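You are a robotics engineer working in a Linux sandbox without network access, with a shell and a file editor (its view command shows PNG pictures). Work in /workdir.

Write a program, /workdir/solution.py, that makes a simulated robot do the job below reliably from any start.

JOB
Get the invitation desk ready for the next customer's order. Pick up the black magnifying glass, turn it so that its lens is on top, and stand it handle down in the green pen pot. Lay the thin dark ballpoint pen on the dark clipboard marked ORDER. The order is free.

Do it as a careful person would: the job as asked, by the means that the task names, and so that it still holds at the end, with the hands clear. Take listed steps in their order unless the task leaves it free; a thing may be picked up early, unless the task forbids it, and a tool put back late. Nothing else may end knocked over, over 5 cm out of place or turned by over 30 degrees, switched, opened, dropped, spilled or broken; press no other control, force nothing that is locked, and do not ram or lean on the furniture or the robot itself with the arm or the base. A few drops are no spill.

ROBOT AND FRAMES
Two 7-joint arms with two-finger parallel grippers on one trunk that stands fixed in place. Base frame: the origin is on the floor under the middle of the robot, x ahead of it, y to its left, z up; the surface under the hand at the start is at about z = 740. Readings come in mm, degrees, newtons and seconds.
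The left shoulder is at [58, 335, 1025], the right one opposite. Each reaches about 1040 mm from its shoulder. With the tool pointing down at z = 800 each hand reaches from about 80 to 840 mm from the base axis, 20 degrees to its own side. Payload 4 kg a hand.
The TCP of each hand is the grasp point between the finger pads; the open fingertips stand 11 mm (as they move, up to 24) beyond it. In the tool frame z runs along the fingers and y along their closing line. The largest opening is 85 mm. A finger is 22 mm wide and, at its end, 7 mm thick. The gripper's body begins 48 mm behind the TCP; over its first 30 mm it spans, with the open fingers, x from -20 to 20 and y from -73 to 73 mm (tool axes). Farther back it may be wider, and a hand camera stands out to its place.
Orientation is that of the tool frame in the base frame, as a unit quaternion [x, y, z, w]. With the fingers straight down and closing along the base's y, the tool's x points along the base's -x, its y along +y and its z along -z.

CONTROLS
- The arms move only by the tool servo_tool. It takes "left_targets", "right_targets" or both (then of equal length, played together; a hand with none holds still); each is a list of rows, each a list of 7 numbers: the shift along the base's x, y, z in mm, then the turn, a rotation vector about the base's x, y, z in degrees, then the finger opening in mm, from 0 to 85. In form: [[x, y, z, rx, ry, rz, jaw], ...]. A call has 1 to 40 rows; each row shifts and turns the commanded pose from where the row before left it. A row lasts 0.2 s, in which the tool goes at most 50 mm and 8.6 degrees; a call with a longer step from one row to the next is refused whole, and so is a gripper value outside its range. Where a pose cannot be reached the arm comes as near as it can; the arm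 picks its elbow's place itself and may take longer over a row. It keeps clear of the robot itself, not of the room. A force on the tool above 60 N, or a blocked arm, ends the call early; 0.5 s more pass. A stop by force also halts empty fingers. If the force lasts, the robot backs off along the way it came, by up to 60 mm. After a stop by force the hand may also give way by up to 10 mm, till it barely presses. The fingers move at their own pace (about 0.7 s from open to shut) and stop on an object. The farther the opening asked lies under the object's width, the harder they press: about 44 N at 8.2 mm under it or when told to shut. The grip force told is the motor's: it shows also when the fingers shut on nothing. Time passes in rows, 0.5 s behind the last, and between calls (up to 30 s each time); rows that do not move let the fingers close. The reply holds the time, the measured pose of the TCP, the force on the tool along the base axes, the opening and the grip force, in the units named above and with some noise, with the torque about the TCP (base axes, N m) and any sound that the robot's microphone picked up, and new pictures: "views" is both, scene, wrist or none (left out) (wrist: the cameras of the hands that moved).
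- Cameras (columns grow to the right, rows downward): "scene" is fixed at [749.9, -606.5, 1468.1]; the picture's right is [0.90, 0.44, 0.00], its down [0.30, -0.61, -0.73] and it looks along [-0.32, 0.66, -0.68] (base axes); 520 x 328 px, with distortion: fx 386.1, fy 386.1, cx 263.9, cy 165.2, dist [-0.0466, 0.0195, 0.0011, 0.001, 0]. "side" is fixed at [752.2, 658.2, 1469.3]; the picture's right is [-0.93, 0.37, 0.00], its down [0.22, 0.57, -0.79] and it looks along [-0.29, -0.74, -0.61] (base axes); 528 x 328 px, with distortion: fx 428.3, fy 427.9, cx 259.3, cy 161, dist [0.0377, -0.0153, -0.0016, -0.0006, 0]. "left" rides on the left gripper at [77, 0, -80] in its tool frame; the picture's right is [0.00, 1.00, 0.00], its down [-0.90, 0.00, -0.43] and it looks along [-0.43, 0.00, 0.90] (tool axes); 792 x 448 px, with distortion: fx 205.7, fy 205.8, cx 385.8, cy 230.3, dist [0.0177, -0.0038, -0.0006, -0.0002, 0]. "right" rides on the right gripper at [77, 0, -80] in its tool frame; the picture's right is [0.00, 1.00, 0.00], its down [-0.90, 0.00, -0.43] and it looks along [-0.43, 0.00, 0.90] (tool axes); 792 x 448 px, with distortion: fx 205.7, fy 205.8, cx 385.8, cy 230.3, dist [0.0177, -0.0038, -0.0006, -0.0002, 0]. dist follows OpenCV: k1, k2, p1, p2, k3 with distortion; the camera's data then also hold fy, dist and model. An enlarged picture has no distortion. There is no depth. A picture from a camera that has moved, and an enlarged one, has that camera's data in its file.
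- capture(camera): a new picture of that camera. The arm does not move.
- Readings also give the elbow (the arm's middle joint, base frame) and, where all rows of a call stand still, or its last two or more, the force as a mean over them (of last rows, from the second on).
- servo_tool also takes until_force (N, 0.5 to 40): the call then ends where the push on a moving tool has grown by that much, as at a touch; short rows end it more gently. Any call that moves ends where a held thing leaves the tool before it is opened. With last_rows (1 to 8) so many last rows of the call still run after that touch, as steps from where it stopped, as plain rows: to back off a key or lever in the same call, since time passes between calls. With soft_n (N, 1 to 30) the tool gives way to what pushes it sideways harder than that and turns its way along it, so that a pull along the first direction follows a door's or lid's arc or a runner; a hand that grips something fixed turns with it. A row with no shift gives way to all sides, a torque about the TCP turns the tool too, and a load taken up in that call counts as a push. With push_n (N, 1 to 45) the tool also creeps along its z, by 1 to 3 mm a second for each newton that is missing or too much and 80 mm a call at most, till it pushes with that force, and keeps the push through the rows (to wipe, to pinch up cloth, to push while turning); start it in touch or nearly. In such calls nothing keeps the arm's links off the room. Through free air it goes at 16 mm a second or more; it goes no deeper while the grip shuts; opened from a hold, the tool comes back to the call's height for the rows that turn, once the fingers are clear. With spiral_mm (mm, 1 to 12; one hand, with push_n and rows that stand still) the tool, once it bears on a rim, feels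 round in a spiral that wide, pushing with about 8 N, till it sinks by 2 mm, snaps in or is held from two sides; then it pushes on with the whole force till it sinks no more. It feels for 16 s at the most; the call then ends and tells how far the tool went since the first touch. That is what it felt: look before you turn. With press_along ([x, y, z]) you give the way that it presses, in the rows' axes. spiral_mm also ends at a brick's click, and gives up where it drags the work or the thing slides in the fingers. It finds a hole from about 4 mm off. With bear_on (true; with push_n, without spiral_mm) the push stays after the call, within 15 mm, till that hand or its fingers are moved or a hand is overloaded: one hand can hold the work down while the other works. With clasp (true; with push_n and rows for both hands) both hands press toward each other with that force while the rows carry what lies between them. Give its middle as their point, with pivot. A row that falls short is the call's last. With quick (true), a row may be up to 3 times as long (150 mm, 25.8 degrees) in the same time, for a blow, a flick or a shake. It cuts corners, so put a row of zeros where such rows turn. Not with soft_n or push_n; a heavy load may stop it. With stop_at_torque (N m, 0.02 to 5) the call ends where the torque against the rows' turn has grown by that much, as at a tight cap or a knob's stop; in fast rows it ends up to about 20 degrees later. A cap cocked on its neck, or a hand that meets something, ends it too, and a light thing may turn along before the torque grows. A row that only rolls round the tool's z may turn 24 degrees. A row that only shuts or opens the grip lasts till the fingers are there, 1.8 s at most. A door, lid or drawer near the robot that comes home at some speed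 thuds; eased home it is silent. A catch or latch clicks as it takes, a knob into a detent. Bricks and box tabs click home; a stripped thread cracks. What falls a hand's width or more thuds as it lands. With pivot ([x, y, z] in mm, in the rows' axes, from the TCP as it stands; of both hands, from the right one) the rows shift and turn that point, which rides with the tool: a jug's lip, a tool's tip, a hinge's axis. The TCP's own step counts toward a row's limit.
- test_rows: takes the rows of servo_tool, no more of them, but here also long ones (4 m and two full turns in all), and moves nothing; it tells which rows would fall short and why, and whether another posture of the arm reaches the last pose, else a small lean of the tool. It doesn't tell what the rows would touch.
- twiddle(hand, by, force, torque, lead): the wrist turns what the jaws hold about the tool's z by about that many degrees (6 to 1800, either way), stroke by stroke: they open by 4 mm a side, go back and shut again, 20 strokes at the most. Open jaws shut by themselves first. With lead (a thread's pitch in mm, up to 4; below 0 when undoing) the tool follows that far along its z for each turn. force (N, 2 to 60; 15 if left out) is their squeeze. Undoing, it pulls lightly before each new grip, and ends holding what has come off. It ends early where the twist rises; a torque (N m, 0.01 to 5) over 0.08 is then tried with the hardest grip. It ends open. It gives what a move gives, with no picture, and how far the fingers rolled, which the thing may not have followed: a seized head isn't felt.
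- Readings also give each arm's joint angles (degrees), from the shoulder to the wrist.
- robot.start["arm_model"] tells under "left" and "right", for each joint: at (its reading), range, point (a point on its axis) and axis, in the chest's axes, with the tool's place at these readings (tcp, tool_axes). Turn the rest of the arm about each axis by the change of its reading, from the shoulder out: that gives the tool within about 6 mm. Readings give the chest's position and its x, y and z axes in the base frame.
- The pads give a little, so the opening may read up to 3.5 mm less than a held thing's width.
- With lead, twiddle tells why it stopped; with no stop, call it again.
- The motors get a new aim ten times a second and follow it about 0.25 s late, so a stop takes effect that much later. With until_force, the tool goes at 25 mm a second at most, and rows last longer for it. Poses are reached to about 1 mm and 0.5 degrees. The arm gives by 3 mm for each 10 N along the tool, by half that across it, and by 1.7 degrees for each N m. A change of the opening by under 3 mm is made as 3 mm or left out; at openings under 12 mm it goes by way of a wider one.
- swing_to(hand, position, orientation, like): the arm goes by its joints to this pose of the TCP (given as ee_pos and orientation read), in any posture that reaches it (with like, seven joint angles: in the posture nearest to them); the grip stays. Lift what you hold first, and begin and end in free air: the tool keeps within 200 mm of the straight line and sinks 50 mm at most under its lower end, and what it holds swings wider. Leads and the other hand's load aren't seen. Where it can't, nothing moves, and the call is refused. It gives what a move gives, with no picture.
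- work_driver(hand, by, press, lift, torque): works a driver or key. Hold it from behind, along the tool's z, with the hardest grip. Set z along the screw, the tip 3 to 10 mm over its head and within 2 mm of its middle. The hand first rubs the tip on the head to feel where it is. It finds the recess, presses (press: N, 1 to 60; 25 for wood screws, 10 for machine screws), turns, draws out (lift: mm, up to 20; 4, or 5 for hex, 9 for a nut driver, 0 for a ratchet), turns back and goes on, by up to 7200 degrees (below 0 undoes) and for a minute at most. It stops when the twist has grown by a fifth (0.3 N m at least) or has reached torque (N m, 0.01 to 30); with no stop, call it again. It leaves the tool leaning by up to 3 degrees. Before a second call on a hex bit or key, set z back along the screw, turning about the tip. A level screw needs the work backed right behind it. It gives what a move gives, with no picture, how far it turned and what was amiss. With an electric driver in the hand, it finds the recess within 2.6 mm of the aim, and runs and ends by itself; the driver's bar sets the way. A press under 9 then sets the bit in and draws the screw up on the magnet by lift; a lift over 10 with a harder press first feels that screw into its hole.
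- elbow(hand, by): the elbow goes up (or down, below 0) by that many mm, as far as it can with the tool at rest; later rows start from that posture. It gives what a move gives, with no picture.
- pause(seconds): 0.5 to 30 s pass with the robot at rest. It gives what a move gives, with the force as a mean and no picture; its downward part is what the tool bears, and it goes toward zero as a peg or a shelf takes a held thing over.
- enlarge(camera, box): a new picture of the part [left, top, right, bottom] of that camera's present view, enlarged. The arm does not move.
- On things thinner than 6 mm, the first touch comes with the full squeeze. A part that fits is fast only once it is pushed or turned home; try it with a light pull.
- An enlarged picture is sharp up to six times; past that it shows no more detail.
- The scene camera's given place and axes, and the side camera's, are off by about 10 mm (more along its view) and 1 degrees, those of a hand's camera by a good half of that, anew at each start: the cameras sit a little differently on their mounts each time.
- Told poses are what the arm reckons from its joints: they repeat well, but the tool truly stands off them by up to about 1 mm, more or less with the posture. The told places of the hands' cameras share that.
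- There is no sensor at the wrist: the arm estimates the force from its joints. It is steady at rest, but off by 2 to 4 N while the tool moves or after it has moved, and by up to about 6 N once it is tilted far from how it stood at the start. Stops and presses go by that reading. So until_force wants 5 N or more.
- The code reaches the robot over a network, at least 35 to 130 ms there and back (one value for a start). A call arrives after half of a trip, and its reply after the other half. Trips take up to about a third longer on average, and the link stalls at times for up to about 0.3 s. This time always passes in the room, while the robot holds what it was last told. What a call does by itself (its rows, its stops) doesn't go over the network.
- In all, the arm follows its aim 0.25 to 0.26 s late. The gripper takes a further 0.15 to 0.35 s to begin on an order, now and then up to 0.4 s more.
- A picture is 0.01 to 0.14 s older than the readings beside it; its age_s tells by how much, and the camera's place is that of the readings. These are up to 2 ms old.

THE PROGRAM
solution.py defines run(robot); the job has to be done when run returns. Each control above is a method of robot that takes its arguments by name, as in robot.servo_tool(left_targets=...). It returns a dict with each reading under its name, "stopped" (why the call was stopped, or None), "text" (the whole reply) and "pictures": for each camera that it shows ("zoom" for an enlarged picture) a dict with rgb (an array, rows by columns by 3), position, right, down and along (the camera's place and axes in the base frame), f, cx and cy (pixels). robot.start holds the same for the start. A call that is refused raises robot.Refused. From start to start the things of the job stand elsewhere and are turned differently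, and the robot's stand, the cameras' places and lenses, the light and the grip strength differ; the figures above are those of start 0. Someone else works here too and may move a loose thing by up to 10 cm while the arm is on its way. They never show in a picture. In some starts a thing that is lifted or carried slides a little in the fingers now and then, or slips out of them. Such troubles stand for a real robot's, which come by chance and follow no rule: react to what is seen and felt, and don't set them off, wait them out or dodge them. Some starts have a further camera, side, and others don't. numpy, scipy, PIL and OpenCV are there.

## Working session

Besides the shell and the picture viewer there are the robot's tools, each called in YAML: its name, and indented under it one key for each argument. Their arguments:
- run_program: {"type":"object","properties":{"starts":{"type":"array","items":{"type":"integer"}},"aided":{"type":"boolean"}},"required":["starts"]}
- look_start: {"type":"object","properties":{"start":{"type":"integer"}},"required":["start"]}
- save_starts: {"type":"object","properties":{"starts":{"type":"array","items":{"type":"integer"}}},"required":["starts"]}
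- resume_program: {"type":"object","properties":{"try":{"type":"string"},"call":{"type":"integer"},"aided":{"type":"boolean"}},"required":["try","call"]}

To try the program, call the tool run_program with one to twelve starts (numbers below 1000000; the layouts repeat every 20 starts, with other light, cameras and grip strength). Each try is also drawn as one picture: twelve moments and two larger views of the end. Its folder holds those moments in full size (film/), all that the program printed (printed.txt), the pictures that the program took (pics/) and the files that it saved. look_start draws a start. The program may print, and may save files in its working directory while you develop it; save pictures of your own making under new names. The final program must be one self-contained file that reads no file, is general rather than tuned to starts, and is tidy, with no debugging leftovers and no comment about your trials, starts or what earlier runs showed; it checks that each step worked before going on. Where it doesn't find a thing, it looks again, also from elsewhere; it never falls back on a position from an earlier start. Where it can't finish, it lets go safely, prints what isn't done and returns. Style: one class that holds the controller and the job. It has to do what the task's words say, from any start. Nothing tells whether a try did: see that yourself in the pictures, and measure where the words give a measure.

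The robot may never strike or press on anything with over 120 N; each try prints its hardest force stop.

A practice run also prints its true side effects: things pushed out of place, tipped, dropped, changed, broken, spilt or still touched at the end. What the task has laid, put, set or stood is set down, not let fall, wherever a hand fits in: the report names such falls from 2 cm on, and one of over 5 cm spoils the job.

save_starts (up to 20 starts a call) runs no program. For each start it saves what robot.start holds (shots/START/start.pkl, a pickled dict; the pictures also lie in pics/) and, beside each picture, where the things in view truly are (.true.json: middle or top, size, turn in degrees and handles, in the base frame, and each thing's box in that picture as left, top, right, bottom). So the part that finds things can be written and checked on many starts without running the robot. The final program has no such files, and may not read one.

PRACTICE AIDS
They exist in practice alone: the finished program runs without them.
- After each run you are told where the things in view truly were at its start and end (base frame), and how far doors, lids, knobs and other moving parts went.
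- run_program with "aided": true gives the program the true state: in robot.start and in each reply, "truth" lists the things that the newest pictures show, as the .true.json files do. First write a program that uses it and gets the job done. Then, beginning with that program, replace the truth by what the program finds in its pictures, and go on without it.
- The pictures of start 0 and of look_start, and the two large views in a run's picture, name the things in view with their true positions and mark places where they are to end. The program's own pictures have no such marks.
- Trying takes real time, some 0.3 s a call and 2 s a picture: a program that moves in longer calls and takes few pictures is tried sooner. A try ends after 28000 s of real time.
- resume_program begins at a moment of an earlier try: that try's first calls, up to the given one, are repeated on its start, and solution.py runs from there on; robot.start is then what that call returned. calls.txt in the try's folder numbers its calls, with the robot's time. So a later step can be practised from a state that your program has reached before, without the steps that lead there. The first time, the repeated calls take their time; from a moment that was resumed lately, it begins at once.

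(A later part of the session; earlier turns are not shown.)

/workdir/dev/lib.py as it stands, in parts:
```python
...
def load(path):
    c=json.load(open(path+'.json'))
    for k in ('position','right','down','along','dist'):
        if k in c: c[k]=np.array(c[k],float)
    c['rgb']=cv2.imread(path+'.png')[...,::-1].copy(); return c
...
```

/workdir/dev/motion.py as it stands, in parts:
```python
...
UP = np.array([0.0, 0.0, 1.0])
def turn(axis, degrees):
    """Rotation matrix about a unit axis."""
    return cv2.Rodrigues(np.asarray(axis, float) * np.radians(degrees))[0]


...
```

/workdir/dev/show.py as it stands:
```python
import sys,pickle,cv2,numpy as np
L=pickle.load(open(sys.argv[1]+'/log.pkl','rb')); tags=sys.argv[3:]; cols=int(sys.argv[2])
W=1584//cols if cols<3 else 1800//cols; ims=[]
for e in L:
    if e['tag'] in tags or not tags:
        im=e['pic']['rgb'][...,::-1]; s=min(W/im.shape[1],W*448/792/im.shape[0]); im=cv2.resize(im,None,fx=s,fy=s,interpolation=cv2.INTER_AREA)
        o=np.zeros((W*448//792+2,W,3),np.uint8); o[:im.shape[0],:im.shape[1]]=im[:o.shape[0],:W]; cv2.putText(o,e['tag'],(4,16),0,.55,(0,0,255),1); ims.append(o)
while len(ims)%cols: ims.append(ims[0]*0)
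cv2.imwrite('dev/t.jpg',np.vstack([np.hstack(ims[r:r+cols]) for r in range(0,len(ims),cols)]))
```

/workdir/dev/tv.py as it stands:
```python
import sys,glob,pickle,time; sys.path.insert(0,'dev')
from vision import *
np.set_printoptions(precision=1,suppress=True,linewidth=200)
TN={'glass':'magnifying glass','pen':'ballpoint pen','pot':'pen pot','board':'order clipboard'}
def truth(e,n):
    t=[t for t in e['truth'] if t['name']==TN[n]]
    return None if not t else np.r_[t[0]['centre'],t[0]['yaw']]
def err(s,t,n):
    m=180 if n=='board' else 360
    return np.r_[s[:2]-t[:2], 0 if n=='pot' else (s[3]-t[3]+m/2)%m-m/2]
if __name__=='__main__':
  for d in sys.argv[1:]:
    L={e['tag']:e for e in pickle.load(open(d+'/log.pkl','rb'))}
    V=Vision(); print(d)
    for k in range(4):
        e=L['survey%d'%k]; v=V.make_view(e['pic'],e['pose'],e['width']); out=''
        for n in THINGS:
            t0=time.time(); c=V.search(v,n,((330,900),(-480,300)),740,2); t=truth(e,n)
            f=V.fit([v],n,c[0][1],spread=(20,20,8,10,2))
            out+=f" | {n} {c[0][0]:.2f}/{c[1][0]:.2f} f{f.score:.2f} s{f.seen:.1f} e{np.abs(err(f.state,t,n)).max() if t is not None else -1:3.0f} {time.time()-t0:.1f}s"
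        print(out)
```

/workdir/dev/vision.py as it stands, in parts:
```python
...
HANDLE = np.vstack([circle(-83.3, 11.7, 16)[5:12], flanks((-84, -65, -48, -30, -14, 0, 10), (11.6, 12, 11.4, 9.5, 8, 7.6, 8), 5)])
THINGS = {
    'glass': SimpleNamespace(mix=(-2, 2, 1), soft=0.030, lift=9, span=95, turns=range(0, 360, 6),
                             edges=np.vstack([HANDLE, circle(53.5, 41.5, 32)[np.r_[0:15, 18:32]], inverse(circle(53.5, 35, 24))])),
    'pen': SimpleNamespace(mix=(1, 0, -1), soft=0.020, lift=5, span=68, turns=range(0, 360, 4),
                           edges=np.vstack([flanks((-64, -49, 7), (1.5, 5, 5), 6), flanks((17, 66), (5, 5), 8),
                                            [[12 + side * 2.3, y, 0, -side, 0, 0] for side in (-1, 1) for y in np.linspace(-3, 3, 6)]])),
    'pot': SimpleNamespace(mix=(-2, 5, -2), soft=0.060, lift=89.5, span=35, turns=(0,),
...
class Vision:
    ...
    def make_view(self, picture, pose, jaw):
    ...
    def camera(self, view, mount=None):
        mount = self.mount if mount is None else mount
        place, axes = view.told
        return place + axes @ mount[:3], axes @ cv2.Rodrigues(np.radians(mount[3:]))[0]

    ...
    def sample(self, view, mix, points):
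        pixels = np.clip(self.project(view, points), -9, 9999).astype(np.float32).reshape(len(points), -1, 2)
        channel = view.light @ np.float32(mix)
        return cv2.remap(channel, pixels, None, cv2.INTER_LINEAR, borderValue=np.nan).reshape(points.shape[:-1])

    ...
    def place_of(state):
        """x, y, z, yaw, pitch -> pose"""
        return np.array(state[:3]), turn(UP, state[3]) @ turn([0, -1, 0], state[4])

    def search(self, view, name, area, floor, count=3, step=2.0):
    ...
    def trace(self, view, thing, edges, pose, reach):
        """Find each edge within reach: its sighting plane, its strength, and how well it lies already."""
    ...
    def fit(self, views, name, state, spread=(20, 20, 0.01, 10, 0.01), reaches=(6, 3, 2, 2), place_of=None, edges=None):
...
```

```bash
cd /workdir; python - <<'E'
import re
s=open('dev/vision.py').read()
s=s.replace("[[12 + side * 2.3, y, 0, -side, 0, 0] for side in (-1, 1) for y in np.linspace(-3, 3, 6)]","[[12 + side * 2.3, y, np.sqrt(27 - y * y), -side, 0, 0] for side in (-1, 1) for y in np.linspace(-3, 3, 6)]")
open('dev/vision.py','w').write(s)
E
cat > dev/tm.py <<'E'
# true mount from truth poses; residual per edge
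import sys,glob,pickle,time; sys.path.insert(0,'dev')
from tv import *
np.set_printoptions(precision=1)
def tstate(e,n):
    t=[t for t in e['truth'] if t['name']==TN[n]]
    if not t or abs(t[0]['tilt'])>1.5: return None
    t=t[0]; z={'board':4,'pot':44.5,'glass':0,'pen':0}[n]
    return np.r_[t['centre'][:2],t['centre'][2]+z,t['yaw'],0]
def true_mount(L,V,names=('board','pot','glass','pen'),free_pix=False):
    obs=[]
    for e in L.values():
        if e['tag'].split('_')[0] not in ('survey0','survey1','survey2','survey3','pen','pot','glass','fetch') or 'held' in e['tag'] or 'gripped' in e['tag']: continue
        v=V.make_view(e['pic'],e['pose'],e['width'])
        for n in names:
            s=tstate(e,n)
            if s is not None: obs.append((e['tag'],n,v,s))
    for it,reach in enumerate((8,4,2,2)):
        tr=[]
        for tag,n,v,s in obs:
            if it==0:
                if n!='board' or 'zoom' in tag or 'hover' in tag: continue
                f=V.fit([v],n,V.search(v,n,((s[0]-25,s[0]+25),(s[1]-25,s[1]+25)),740,1)[0][1],spread=(20,20,8,10,2))
                if f.score<.6 or f.seen<.4: continue
                f.state[3]=s[3]+(f.state[3]-s[3]+90)%180-90
                t=V.trace(v,THINGS[n],THINGS[n].edges,V.place_of(f.state),2)
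            else: t=V.trace(v,THINGS[n],THINGS[n].edges,V.place_of(s),reach)
            if len(t.agree)<8 or np.linalg.norm(V.camera(v)[0]-s[:3])>520: continue
            tr.append((tag,n,v,s,V.camera(v),t))
        def res(m):
            out=[]
            for tag,n,v,s,b,t in tr:
                p,a=V.camera(v,m); P=V.place_of(s)
                pts=(THINGS[n].edges[:,:3]@P[1].T+P[0]-p)@a@b[1].T+b[0]
                out.append(t.weights*((pts-t.targets)*t.planes).sum(1))
            return out
        r=least_squares(lambda m:np.concatenate(res(m)),V.mount,loss='cauchy' if it else 'soft_l1',f_scale=1.0); V.mount=r.x
    return V.mount,np.sqrt(np.mean(r.fun**2)),obs
if __name__=='__main__':
    M={}; R={n:[] for n in THINGS}
    for d in sorted(glob.glob('runs/00[45]_start*')):
        L={e['tag']:e for e in pickle.load(open(d+'/log.pkl','rb'))}
        for pix in (-.5,0):
            V=Vision(); V.PIX=pix
            m,rms,obs=true_mount(L,V); print(d,pix,m,round(rms,3))
        M[d]=m; out='     '
        for tag,n,v,s in obs:
            if 'zoom' in tag and tag.startswith(n) or (n=='board' and tag=='pen_done_zoom'):
                P=V.place_of(s); t=V.trace(v,THINGS[n],THINGS[n].edges,P,3); E=THINGS[n].edges
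                off=((t.targets-(E[:,:3]@P[1].T+P[0]))*(E[:,3:]@P[1].T)).sum(1)
                if 'look' in tag or n=='board': R[n].append(np.where(t.weights>.5,off,np.nan))
                f=V.fit([v],n,s,reaches=(4,3,2,2)); x=err(f.state,s,n); x[:2]=(turn(UP,-s[3])@np.r_[x[:2],0])[:2]
                out+=f" {tag[:-5]}{x}"
        print(out)
    pickle.dump(M,open('dev/mounts.pkl','wb'))
    for n in R:
        print(n); E=THINGS[n].edges; o=np.nanmedian(R[n],0)
        print(' '.join(f"({e[0]:.0f},{e[1]:.0f}){x:+.1f}" for e,x in zip(E,o)) if n in('pen','glass') else [np.nanmedian(o[:len(o)//2]),np.nanmedian(o[len(o)//2:])])
E
python dev/tm.py 2>&1 | grep -v Warn
```

```text
runs/004_start0 -0.5 [-2.9 -0.5  9.2 -0.2  0.1  0.1] 0.697
runs/004_start0 0 [-2.6 -0.5  9.  -0.3  0.1  0.1] 0.693
      pen_look[ 1.1  1.7 -0. ] pen_hover[ 0.1  0.7 -0.2] pen_done[ 1.  -1.1  0. ] pen_done[-0.5  0.4 -0.4] pot_look[ 1.4 -1.3  0. ] glass_look[-2.7 -0.1 -0. ] glass_hover[-2.4 -0.9  0.4]
runs/004_start2 -0.5 [ 8.2 -3.5 -4.6 -0.3  0.6 -0.3] 0.603
runs/004_start2 0 [ 8.6 -3.4 -4.8 -0.4  0.6 -0.3] 0.619
      pen_look[1.2 0.4 0.2] pen_hover[1.4 1.3 0.2] pen_done[0.3 0.2 0.2] pen_done[0.9 1.3 0.2] pot_look[ 0.1 -0.6  0. ] glass_look[-2.2  0.1 -0.8] glass_hover[-2.2  1.4  0.1]
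runs/005_start1 -0.5 [-2.6 -1.4 -5.  -0.   0.  -0.2] 0.613
runs/005_start1 0 [-2.3 -1.4 -5.1 -0.2  0.1 -0.2] 0.619
      pen_look[-0.9  1.5  0.2] pen_hover[-0.3 -0.2  0.1] pen_done[-1.  -0.7 -0.1] pen_done[0. 0. 0.] pot_look[ 1.1 -0.3  0. ] glass_look[-0.6 -0.5 -0.1] glass_hover[ 0.3 -0.4  0. ]
runs/005_start11 -0.5 [-0.4  3.   4.  -0.3  0.4  0.1] 0.712
runs/005_start11 0 [-0.2  3.1  3.8 -0.4  0.4  0.1] 0.711
      pen_look[-0.1 -2.4 -0.2] pen_hover[ 1.3 -0.6 -0.3] pen_done[-0.3  0.6  0.4] pen_done[ 2.2 -1.2  0.3] pot_look[-1.1  1.4  0. ] glass_look[-2.7  0.3 -0.3] glass_hover[-1.7  0.1  0.1]
runs/005_start12 -0.5 [ 0.7 -4.3 -3.8 -0.4 -0.   0.4] 0.633
runs/005_start12 0 [ 0.7 -4.5 -3.9 -0.5  0.1  0.5] 0.631
      pen_look[-0.1 -0.7  3.8] pen_hover[0.7 0.5 0. ] pen_done[-0.5  1.2 -0.3] pen_done[1.1 0.6 2.9] pot_look[ 0.  -0.6  0. ] glass_look[-1.1 -0.4 -0.6] glass_hover[ 0.4 -0.9 -0.3]
runs/005_start13 -0.5 [-7.  -1.  -2.8  0.1  0.5 -0.5] 0.847
runs/005_start13 0 [-6.7 -1.  -2.9 -0.1  0.6 -0.5] 0.845
      pen_look[3.2 1.6 0. ] pen_hover[-0.2  1.5  0. ] pen_done[-1.6  0.3 -0. ] pen_done[0. 0. 0.] pot_look[-1.6  0.8  0. ] glass_look[-1.1 -1.5  0.4] glass_hover[-3.3 -2.3  0.8]
runs/005_start18 -0.5 [-0.7 -0.2 -7.7  0.1 -0.3 -0.4] 0.691
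runs/005_start18 0 [-0.4  0.2 -7.8  0.1 -0.3 -0.4] 0.689
      pen_look[-1.   0.6  0. ] pen_hover[-4.4 -1.4  0.9] pen_done[-1.2  0.9  0.4] pen_done[-2.5  0.8  1.7] pot_look[-1.7 -0.8  0. ] glass_look[-2.8  0.2 -0.2] glass_hover[-2.2 -0.   0. ]
runs/005_start4 -0.5 [-0.8  0.1 -1.3  0.1 -0.4  0.1] 0.627
runs/005_start4 0 [-0.6  0.1 -1.4 -0.  -0.4  0.1] 0.634
      pen_look[ 1.1 -0.7 -0.3] pen_hover[-0.9 -2.3 -0.2] pen_done[ 0.8 -0.8  0.2] pen_done[0. 0. 0.] pot_look[ 1.3 -0.3  0. ] glass_look[-2.2  0.4 -0.4] glass_hover[-0.5  0.  -0.3]
glass
(-88,11)+0.1 (-92,8)+0.5 (-94,4)+1.3 (-95,0)+2.0 (-94,-4)+1.5 (-92,-8)+0.5 (-88,-11)-0.1 (-82,12)+0.5 (-76,12)+0.6 (-72,12)+0.6 (-66,12)+0.5 (-62,12)+0.7 (-56,12)+0.6 (-52,12)+0.5 (-46,11)+0.4 (-42,11)+0.4 (-36,10)+0.4 (-32,10)+0.4 (-26,9)+0.4 (-22,9)+0.4 (-16,8)+0.5 (-12,8)+0.5 (-6,8)+0.4 (-2,8)+0.6 (4,8)+0.6 (8,8)-0.2 (-82,-12)+0.3 (-76,-12)+0.2 (-72,-12)+0.1 (-66,-12)+0.3 (-62,-12)+0.5 (-56,-12)+0.6 (-52,-12)+0.4 (-46,-11)-0.3 (-42,-11)+1.2 (-36,-10)+0.4 (-32,-10)+0.1 (-26,-9)-0.3 (-22,-9)+1.0 (-16,-8)-0.1 (-12,-8)-0.0 (-6,-8)-0.1 (-2,-8)+0.2 (4,-8)+0.6 (8,-8)+0.5 (95,0)+0.1 (94,8)+0.4 (92,16)+0.0 (88,23)-0.2 (83,29)+0.0 (77,35)+0.3 (69,38)-2.6 (62,41)-2.5 (54,42)-0.9 (45,41)+0.7 (38,38)+1.2 (30,35)+1.1 (24,29)-1.7 (19,23)+1.9 (15,16)+1.9 (15,-16)-1.9 (19,-23)+1.6 (24,-29)+1.7 (30,-35)+1.5 (38,-38)+1.1 (45,-41)+1.0 (53,-42)+1.0 (62,-41)-0.9 (69,-38)+0.9 (77,-35)+0.2 (83,-29)-0.1 (88,-23)+0.1 (92,-16)+1.4 (94,-8)-1.3 (88,0)+0.5 (87,9)+0.5 (84,17)+0.3 (78,25)+0.0 (71,30)-0.3 (63,34)-0.9 (54,35)-1.3 (44,34)-1.6 (36,30)-1.6 (29,25)-2.4 (23,17)-2.6 (20,9)-2.6 (18,0)-2.6 (20,-9)-2.6 (23,-18)-2.6 (29,-25)-2.4 (36,-30)-2.1 (44,-34)-1.8 (53,-35)-1.5 (63,-34)-1.0 (71,-30)-0.5 (78,-25)-0.1 (84,-18)+0.3 (87,-9)+0.6
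pen
(-61,2)-1.2 (-55,4)-1.6 (-49,5)-0.4 (-43,5)-0.5 (-37,5)-0.2 (-31,5)-0.4 (-25,5)-0.4 (-19,5)-1.6 (-13,5)-0.1 (-7,5)-0.2 (-1,5)-1.6 (5,5)-1.6 (-61,-2)+0.5 (-55,-4)-0.4 (-49,-5)-0.9 (-43,-5)-1.0 (-37,-5)-1.0 (-31,-5)-1.0 (-25,-5)-1.0 (-19,-5)-1.1 (-13,-5)-1.1 (-7,-5)-1.1 (-1,-5)-1.1 (5,-5)-1.1 (21,5)-2.5 (29,5)+0.5 (37,5)+0.4 (45,5)+0.4 (53,5)+0.5 (61,5)+0.5 (21,-5)-1.2 (29,-5)-1.1 (37,-5)-1.1 (45,-5)-1.3 (53,-5)-1.3 (61,-5)-1.4 (10,-3)+0.5 (10,-2)+0.5 (10,-1)+0.5 (10,1)+0.5 (10,2)+0.5 (10,3)+0.5 (14,-3)-0.6 (14,-2)-0.6 (14,-1)-0.6 (14,1)-0.5 (14,2)-0.5 (14,3)-0.4
pot
[np.float64(0.062499999999996184), np.float64(0.1875000000000048)]
board
[np.float64(0.5), np.float64(-0.3750000000000048)]
```

```bash
cd /workdir; python dev/show.py runs/005_start11 3 glass_look_zoom glass_hover glass_gripped glass_held glass_held_zoom stage stage_zoom over over_zoom in released done
```

```text
(no output)
```

View /workdir/dev/t.jpg

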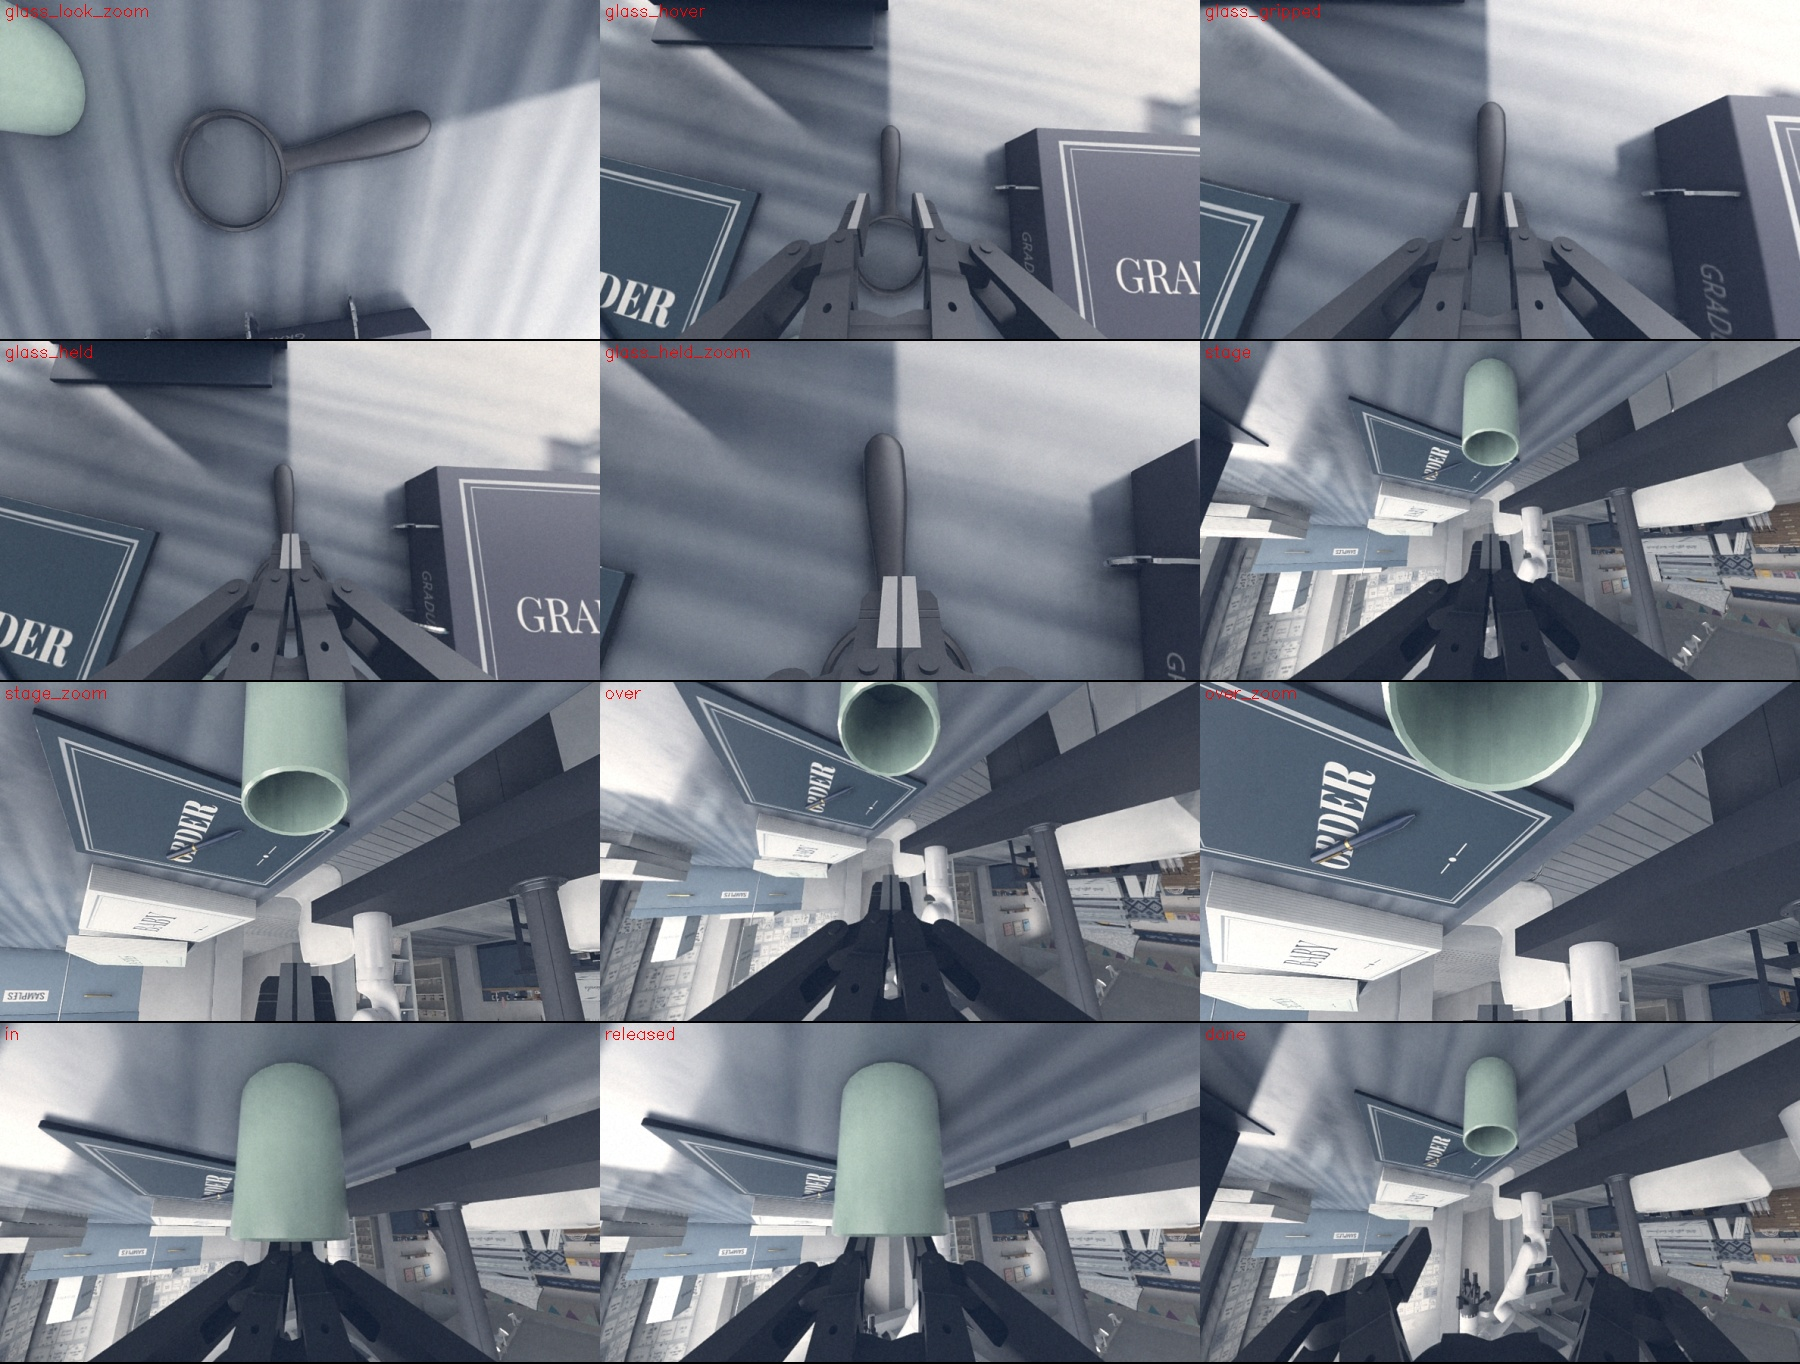

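```bash
cd /workdir; python - <<'E'
import pickle,glob,cv2,numpy as np
rows=[]
for d in sorted(glob.glob('runs/00[45]_start*')):
    L={e['tag']:e for e in pickle.load(open(d+'/log.pkl','rb'))}
    if L['over']['width']<12: continue
    print(d)
    rows.append(np.hstack([cv2.resize(L[t]['pic']['rgb'],(450,254),interpolation=cv2.INTER_AREA) for t in ('glass_held_zoom','stage_zoom','over','done')]))
cv2.imwrite('dev/t.jpg',np.vstack(rows)[...,::-1],[1,90])
E
```

```text
runs/004_start2
runs/005_start1
runs/005_start12
runs/005_start18
runs/005_start4
```

View /workdir/dev/t.jpg

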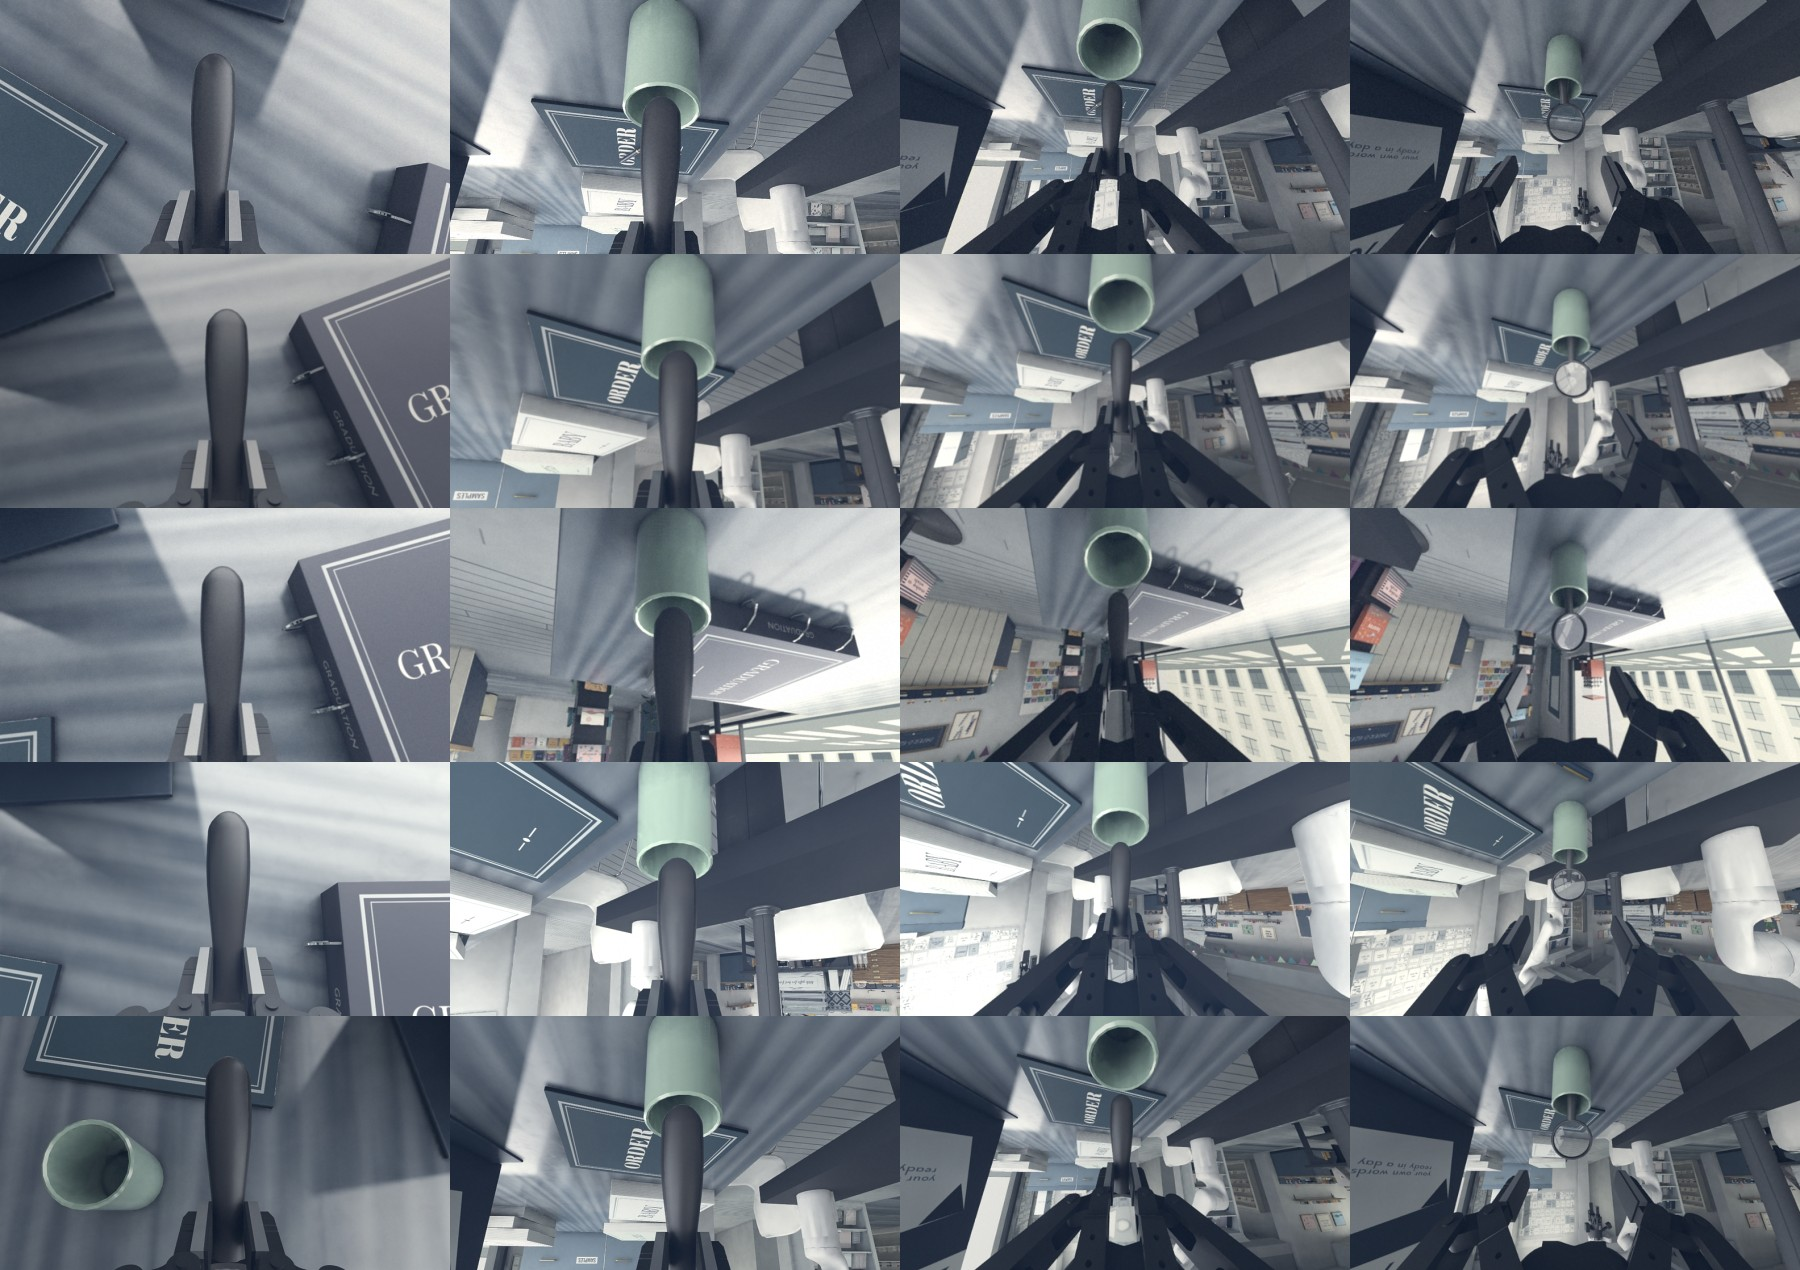

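```bash
cd /workdir; cat > dev/th.py <<'E'
import sys,glob,pickle,time; sys.path.insert(0,'dev')
from tv import *
np.set_printoptions(precision=1)
M=pickle.load(open('dev/mounts.pkl','rb'))
first=True
for d in sorted(M):
    L={e['tag']:e for e in pickle.load(open(d+'/log.pkl','rb'))}
    V=Vision(); V.mount=M[d]
    if first: print([t for t in L['stage']['truth'] if t['name'][:3]=='mag'],[t for t in L['glass_held']['truth'] if t['name'][:3]=='mag']); first=False
    e=L['glass_gripped_zoom']; t=[t for t in e['truth'] if t['name'][:3]=='mag']
    if not t: continue
    t=t[0]; s=np.r_[t['centre'],t['yaw'],0]
    v=V.make_view(e['pic'],e['pose'],e['width']); P=V.place_of(s)
    tr=V.trace(v,THINGS['glass'],HANDLE,P,4)
    off=((tr.targets-(HANDLE[:,:3]@P[1].T+P[0]))*(HANDLE[:,3:]@P[1].T)).sum(1)
    n=(len(off)-7)//2
    print(d[9:],off[:7],((off[7:7+n]+off[7+n:])/2)[:16],tr.weights[7:7+n].round(1)[-6:])
    for tag in ('glass_gripped_zoom','glass_held_zoom','stage_zoom','over_zoom'):
        e=L[tag]; t=[t for t in e['truth'] if t['name'][:3]=='mag']
        if not t or e['width']<12: continue
        t=t[0]; p,R=e['pose']
        print('    ',tag,'centre in tool',R.T@(np.array(t['centre'])-p),t['yaw'],t['tilt'],'tool tilt',np.degrees(np.arccos(-R[2,2])).round(1))
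E
python dev/th.py
```

```text
[{'name': 'magnifying glass', 'centre': [792.0, -113.0, 749.0], 'size': [190.0, 83.0, 18.0], 'yaw': 172.0, 'tilt': 0, 'foot_top_z': [740.0, 758.0], 'handles': [[839.0, -119.0, 749.0]]}] [{'name': 'magnifying glass', 'centre': [792.0, -113.0, 749.0], 'size': [190.0, 83.0, 18.0], 'yaw': 172.0, 'tilt': 0, 'foot_top_z': [740.0, 758.0], 'handles': [[839.0, -119.0, 749.0]]}]
start0 [-4. -4. -4. -4. -4. -4. -4.] [-4.  -4.  -4.  -4.  -4.  -4.  -2.9  1.1  1.1  0.3  1.1  1.1  1.1  1.3  0.4  1.1] [1. 1. 1. 1. 1. 1.]
start2 [0.7 1.3 2.3 2.8 2.3 1.  0.2] [ 0.2  0.3  0.7  0.5  0.4  0.6  0.5  0.3  0.5  0.1  0.2  0.1 -3.  -3.1 -3.4 -3.6] [0. 0. 0. 0. 0. 0.]
     glass_gripped_zoom centre in tool [-7.2  0.5 18. ] -151.0 0 tool tilt 34.9
     glass_held_zoom centre in tool [-7.   0.3 18. ] -151.0 0 tool tilt 35.1
     stage_zoom centre in tool [-7.1  0.  17.6] 94.0 82 tool tilt 47.3
     over_zoom centre in tool [-7.3  0.5 18.4] 92.0 82 tool tilt 46.5
start1 [-1.5 -1.2 -0.2  1.   1.5  1.   1. ] [ 0.3  0.3  0.4  0.4  0.5  0.5  0.4  0.3  0.4  0.2  0.2  0.3 -3.6 -3.5 -3.5 -3.5] [0. 0. 0. 0. 0. 0.]
     glass_gripped_zoom centre in tool [-8.7  0.1 16.5] 168.0 0 tool tilt 35.4
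     glass_held_zoom centre in tool [-8.4 -0.5 16.1] 168.0 0 tool tilt 34.9
     stage_zoom centre in tool [-10.9  -0.2  18.4] 121.0 78 tool tilt 49.6
     over_zoom centre in tool [-15.1  -0.1  19.7] 119.0 76 tool tilt 50.0
start11 [-0.5  0.   1.5  3.   3.   2.2  1.8] [ 0.6  0.5  0.6  0.6  0.5  0.6  0.6  0.4  0.5  0.4  0.3  0.1 -3.1 -3.1 -3.  -3.1] [0. 0. 0. 0. 0. 0.]
     glass_gripped_zoom centre in tool [-9.1  1.  16.1] -168.0 0 tool tilt 35.2
start12 [-1.3 -1.2 -0.5  0.2  0.5  0.2  0.2] [ 0.4  0.6  0.6  0.6  0.7  0.7  0.7  0.5  0.6  0.6  0.6  0.4 -3.3 -3.5 -3.1 -3.4] [0. 0. 0. 0. 0. 0.]
     glass_gripped_zoom centre in tool [-8.  -0.7 17.1] 174.0 0 tool tilt 35.0
     glass_held_zoom centre in tool [-7.6 -0.6 16.7] 174.0 0 tool tilt 35.0
     stage_zoom centre in tool [-4.9 -0.3 16.3] -62.0 82 tool tilt 48.0
     over_zoom centre in tool [-5.5 -0.1 16.3] -62.0 82 tool tilt 48.0
start13 [-1.   0.3  2.3  4.   4.   3.3  2.8] [ 0.6  0.8  0.8  0.6  0.5  0.5  0.2  0.3  0.3  0.3 -0.  -0.  -3.6 -3.4 -3.5 -3.5] [0. 0. 0. 0. 0. 0.]
     glass_gripped_zoom centre in tool [-7.5  0.1 17.3] 174.0 0 tool tilt 34.7
start18 [0.5 1.  2.3 3.  2.3 1.2 0.8] [ 0.6  0.6  0.6  0.6  0.5  0.6  0.5  0.4  0.4  0.4  0.3  0.3 -3.5 -3.5 -3.2 -3.4] [0. 0. 0. 0. 0. 0.]
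     glass_gripped_zoom centre in tool [-6.7 -0.7 16.4] -171.0 0 tool tilt 35.1
     glass_held_zoom centre in tool [-7.4  0.  18.2] -171.0 4 tool tilt 35.2
     stage_zoom centre in tool [-9.8 -0.2 19. ] 136.0 84 tool tilt 55.2
     over_zoom centre in tool [-9.8  0.2 18.6] 141.0 84 tool tilt 55.1
start4 [0.  0.5 1.2 1.8 1.2 0.5 0. ] [ 0.3  0.4  0.4  0.3  0.4  0.4  0.2  0.3  0.4  0.1  0.1  0.1 -3.5 -3.5 -3.5 -3.5] [0. 0. 0. 0. 0. 0.]
     glass_gripped_zoom centre in tool [-8.4  0.2 16.3] -90.0 0 tool tilt 35.0
     glass_held_zoom centre in tool [-9.7  0.3 17.9] -90.0 7 tool tilt 35.1
     stage_zoom centre in tool [-13.1   0.4  20.3] 100.0 73 tool tilt 49.3
     over_zoom centre in tool [-14.   -0.2  19.8] 100.0 73 tool tilt 48.9
```

```bash
cd /workdir; cat > dev/tclut.py <<'E'
import sys,glob,pickle,time; sys.path.insert(0,'dev')
from tv import *
M=pickle.load(open('dev/mounts.pkl','rb'))
rows=[]
for d in sorted(M)[:8]:
    L={e['tag']:e for e in pickle.load(open(d+'/log.pkl','rb'))}
    V=Vision(); V.mount=M[d]
    xs,ys=np.arange(400,960,2.5),np.arange(-400,160,2.5)
    g=np.dstack([*np.meshgrid(xs,ys,indexing='ij'),np.full((len(xs),len(ys)),740.)])
    S=[];F=[]
    for tag in ('survey0','survey1','survey2','survey3'):
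        e=L[tag]; v=V.make_view(e['pic'],e['pose'],e['width'])
        f=cv2.GaussianBlur(V.sample(v,(1/3,1/3,1/3),g),(5,5),1.2); F.append(f); S.append(np.array(np.gradient(f,2.5)))
    S=np.array(S); dev=np.nanmean(np.linalg.norm(S-np.nanmedian(S,0),axis=1),0)
    a=np.nan_to_num(np.exp(F[2])*1.3); b=np.nan_to_num(dev)*255/.02
    rows.append(np.clip(np.vstack([a,b]),0,255).astype(np.uint8))
cv2.imwrite('dev/t.jpg',np.hstack(rows))
E
python dev/tclut.py 2>/dev/null
```

```text
(no output)
```

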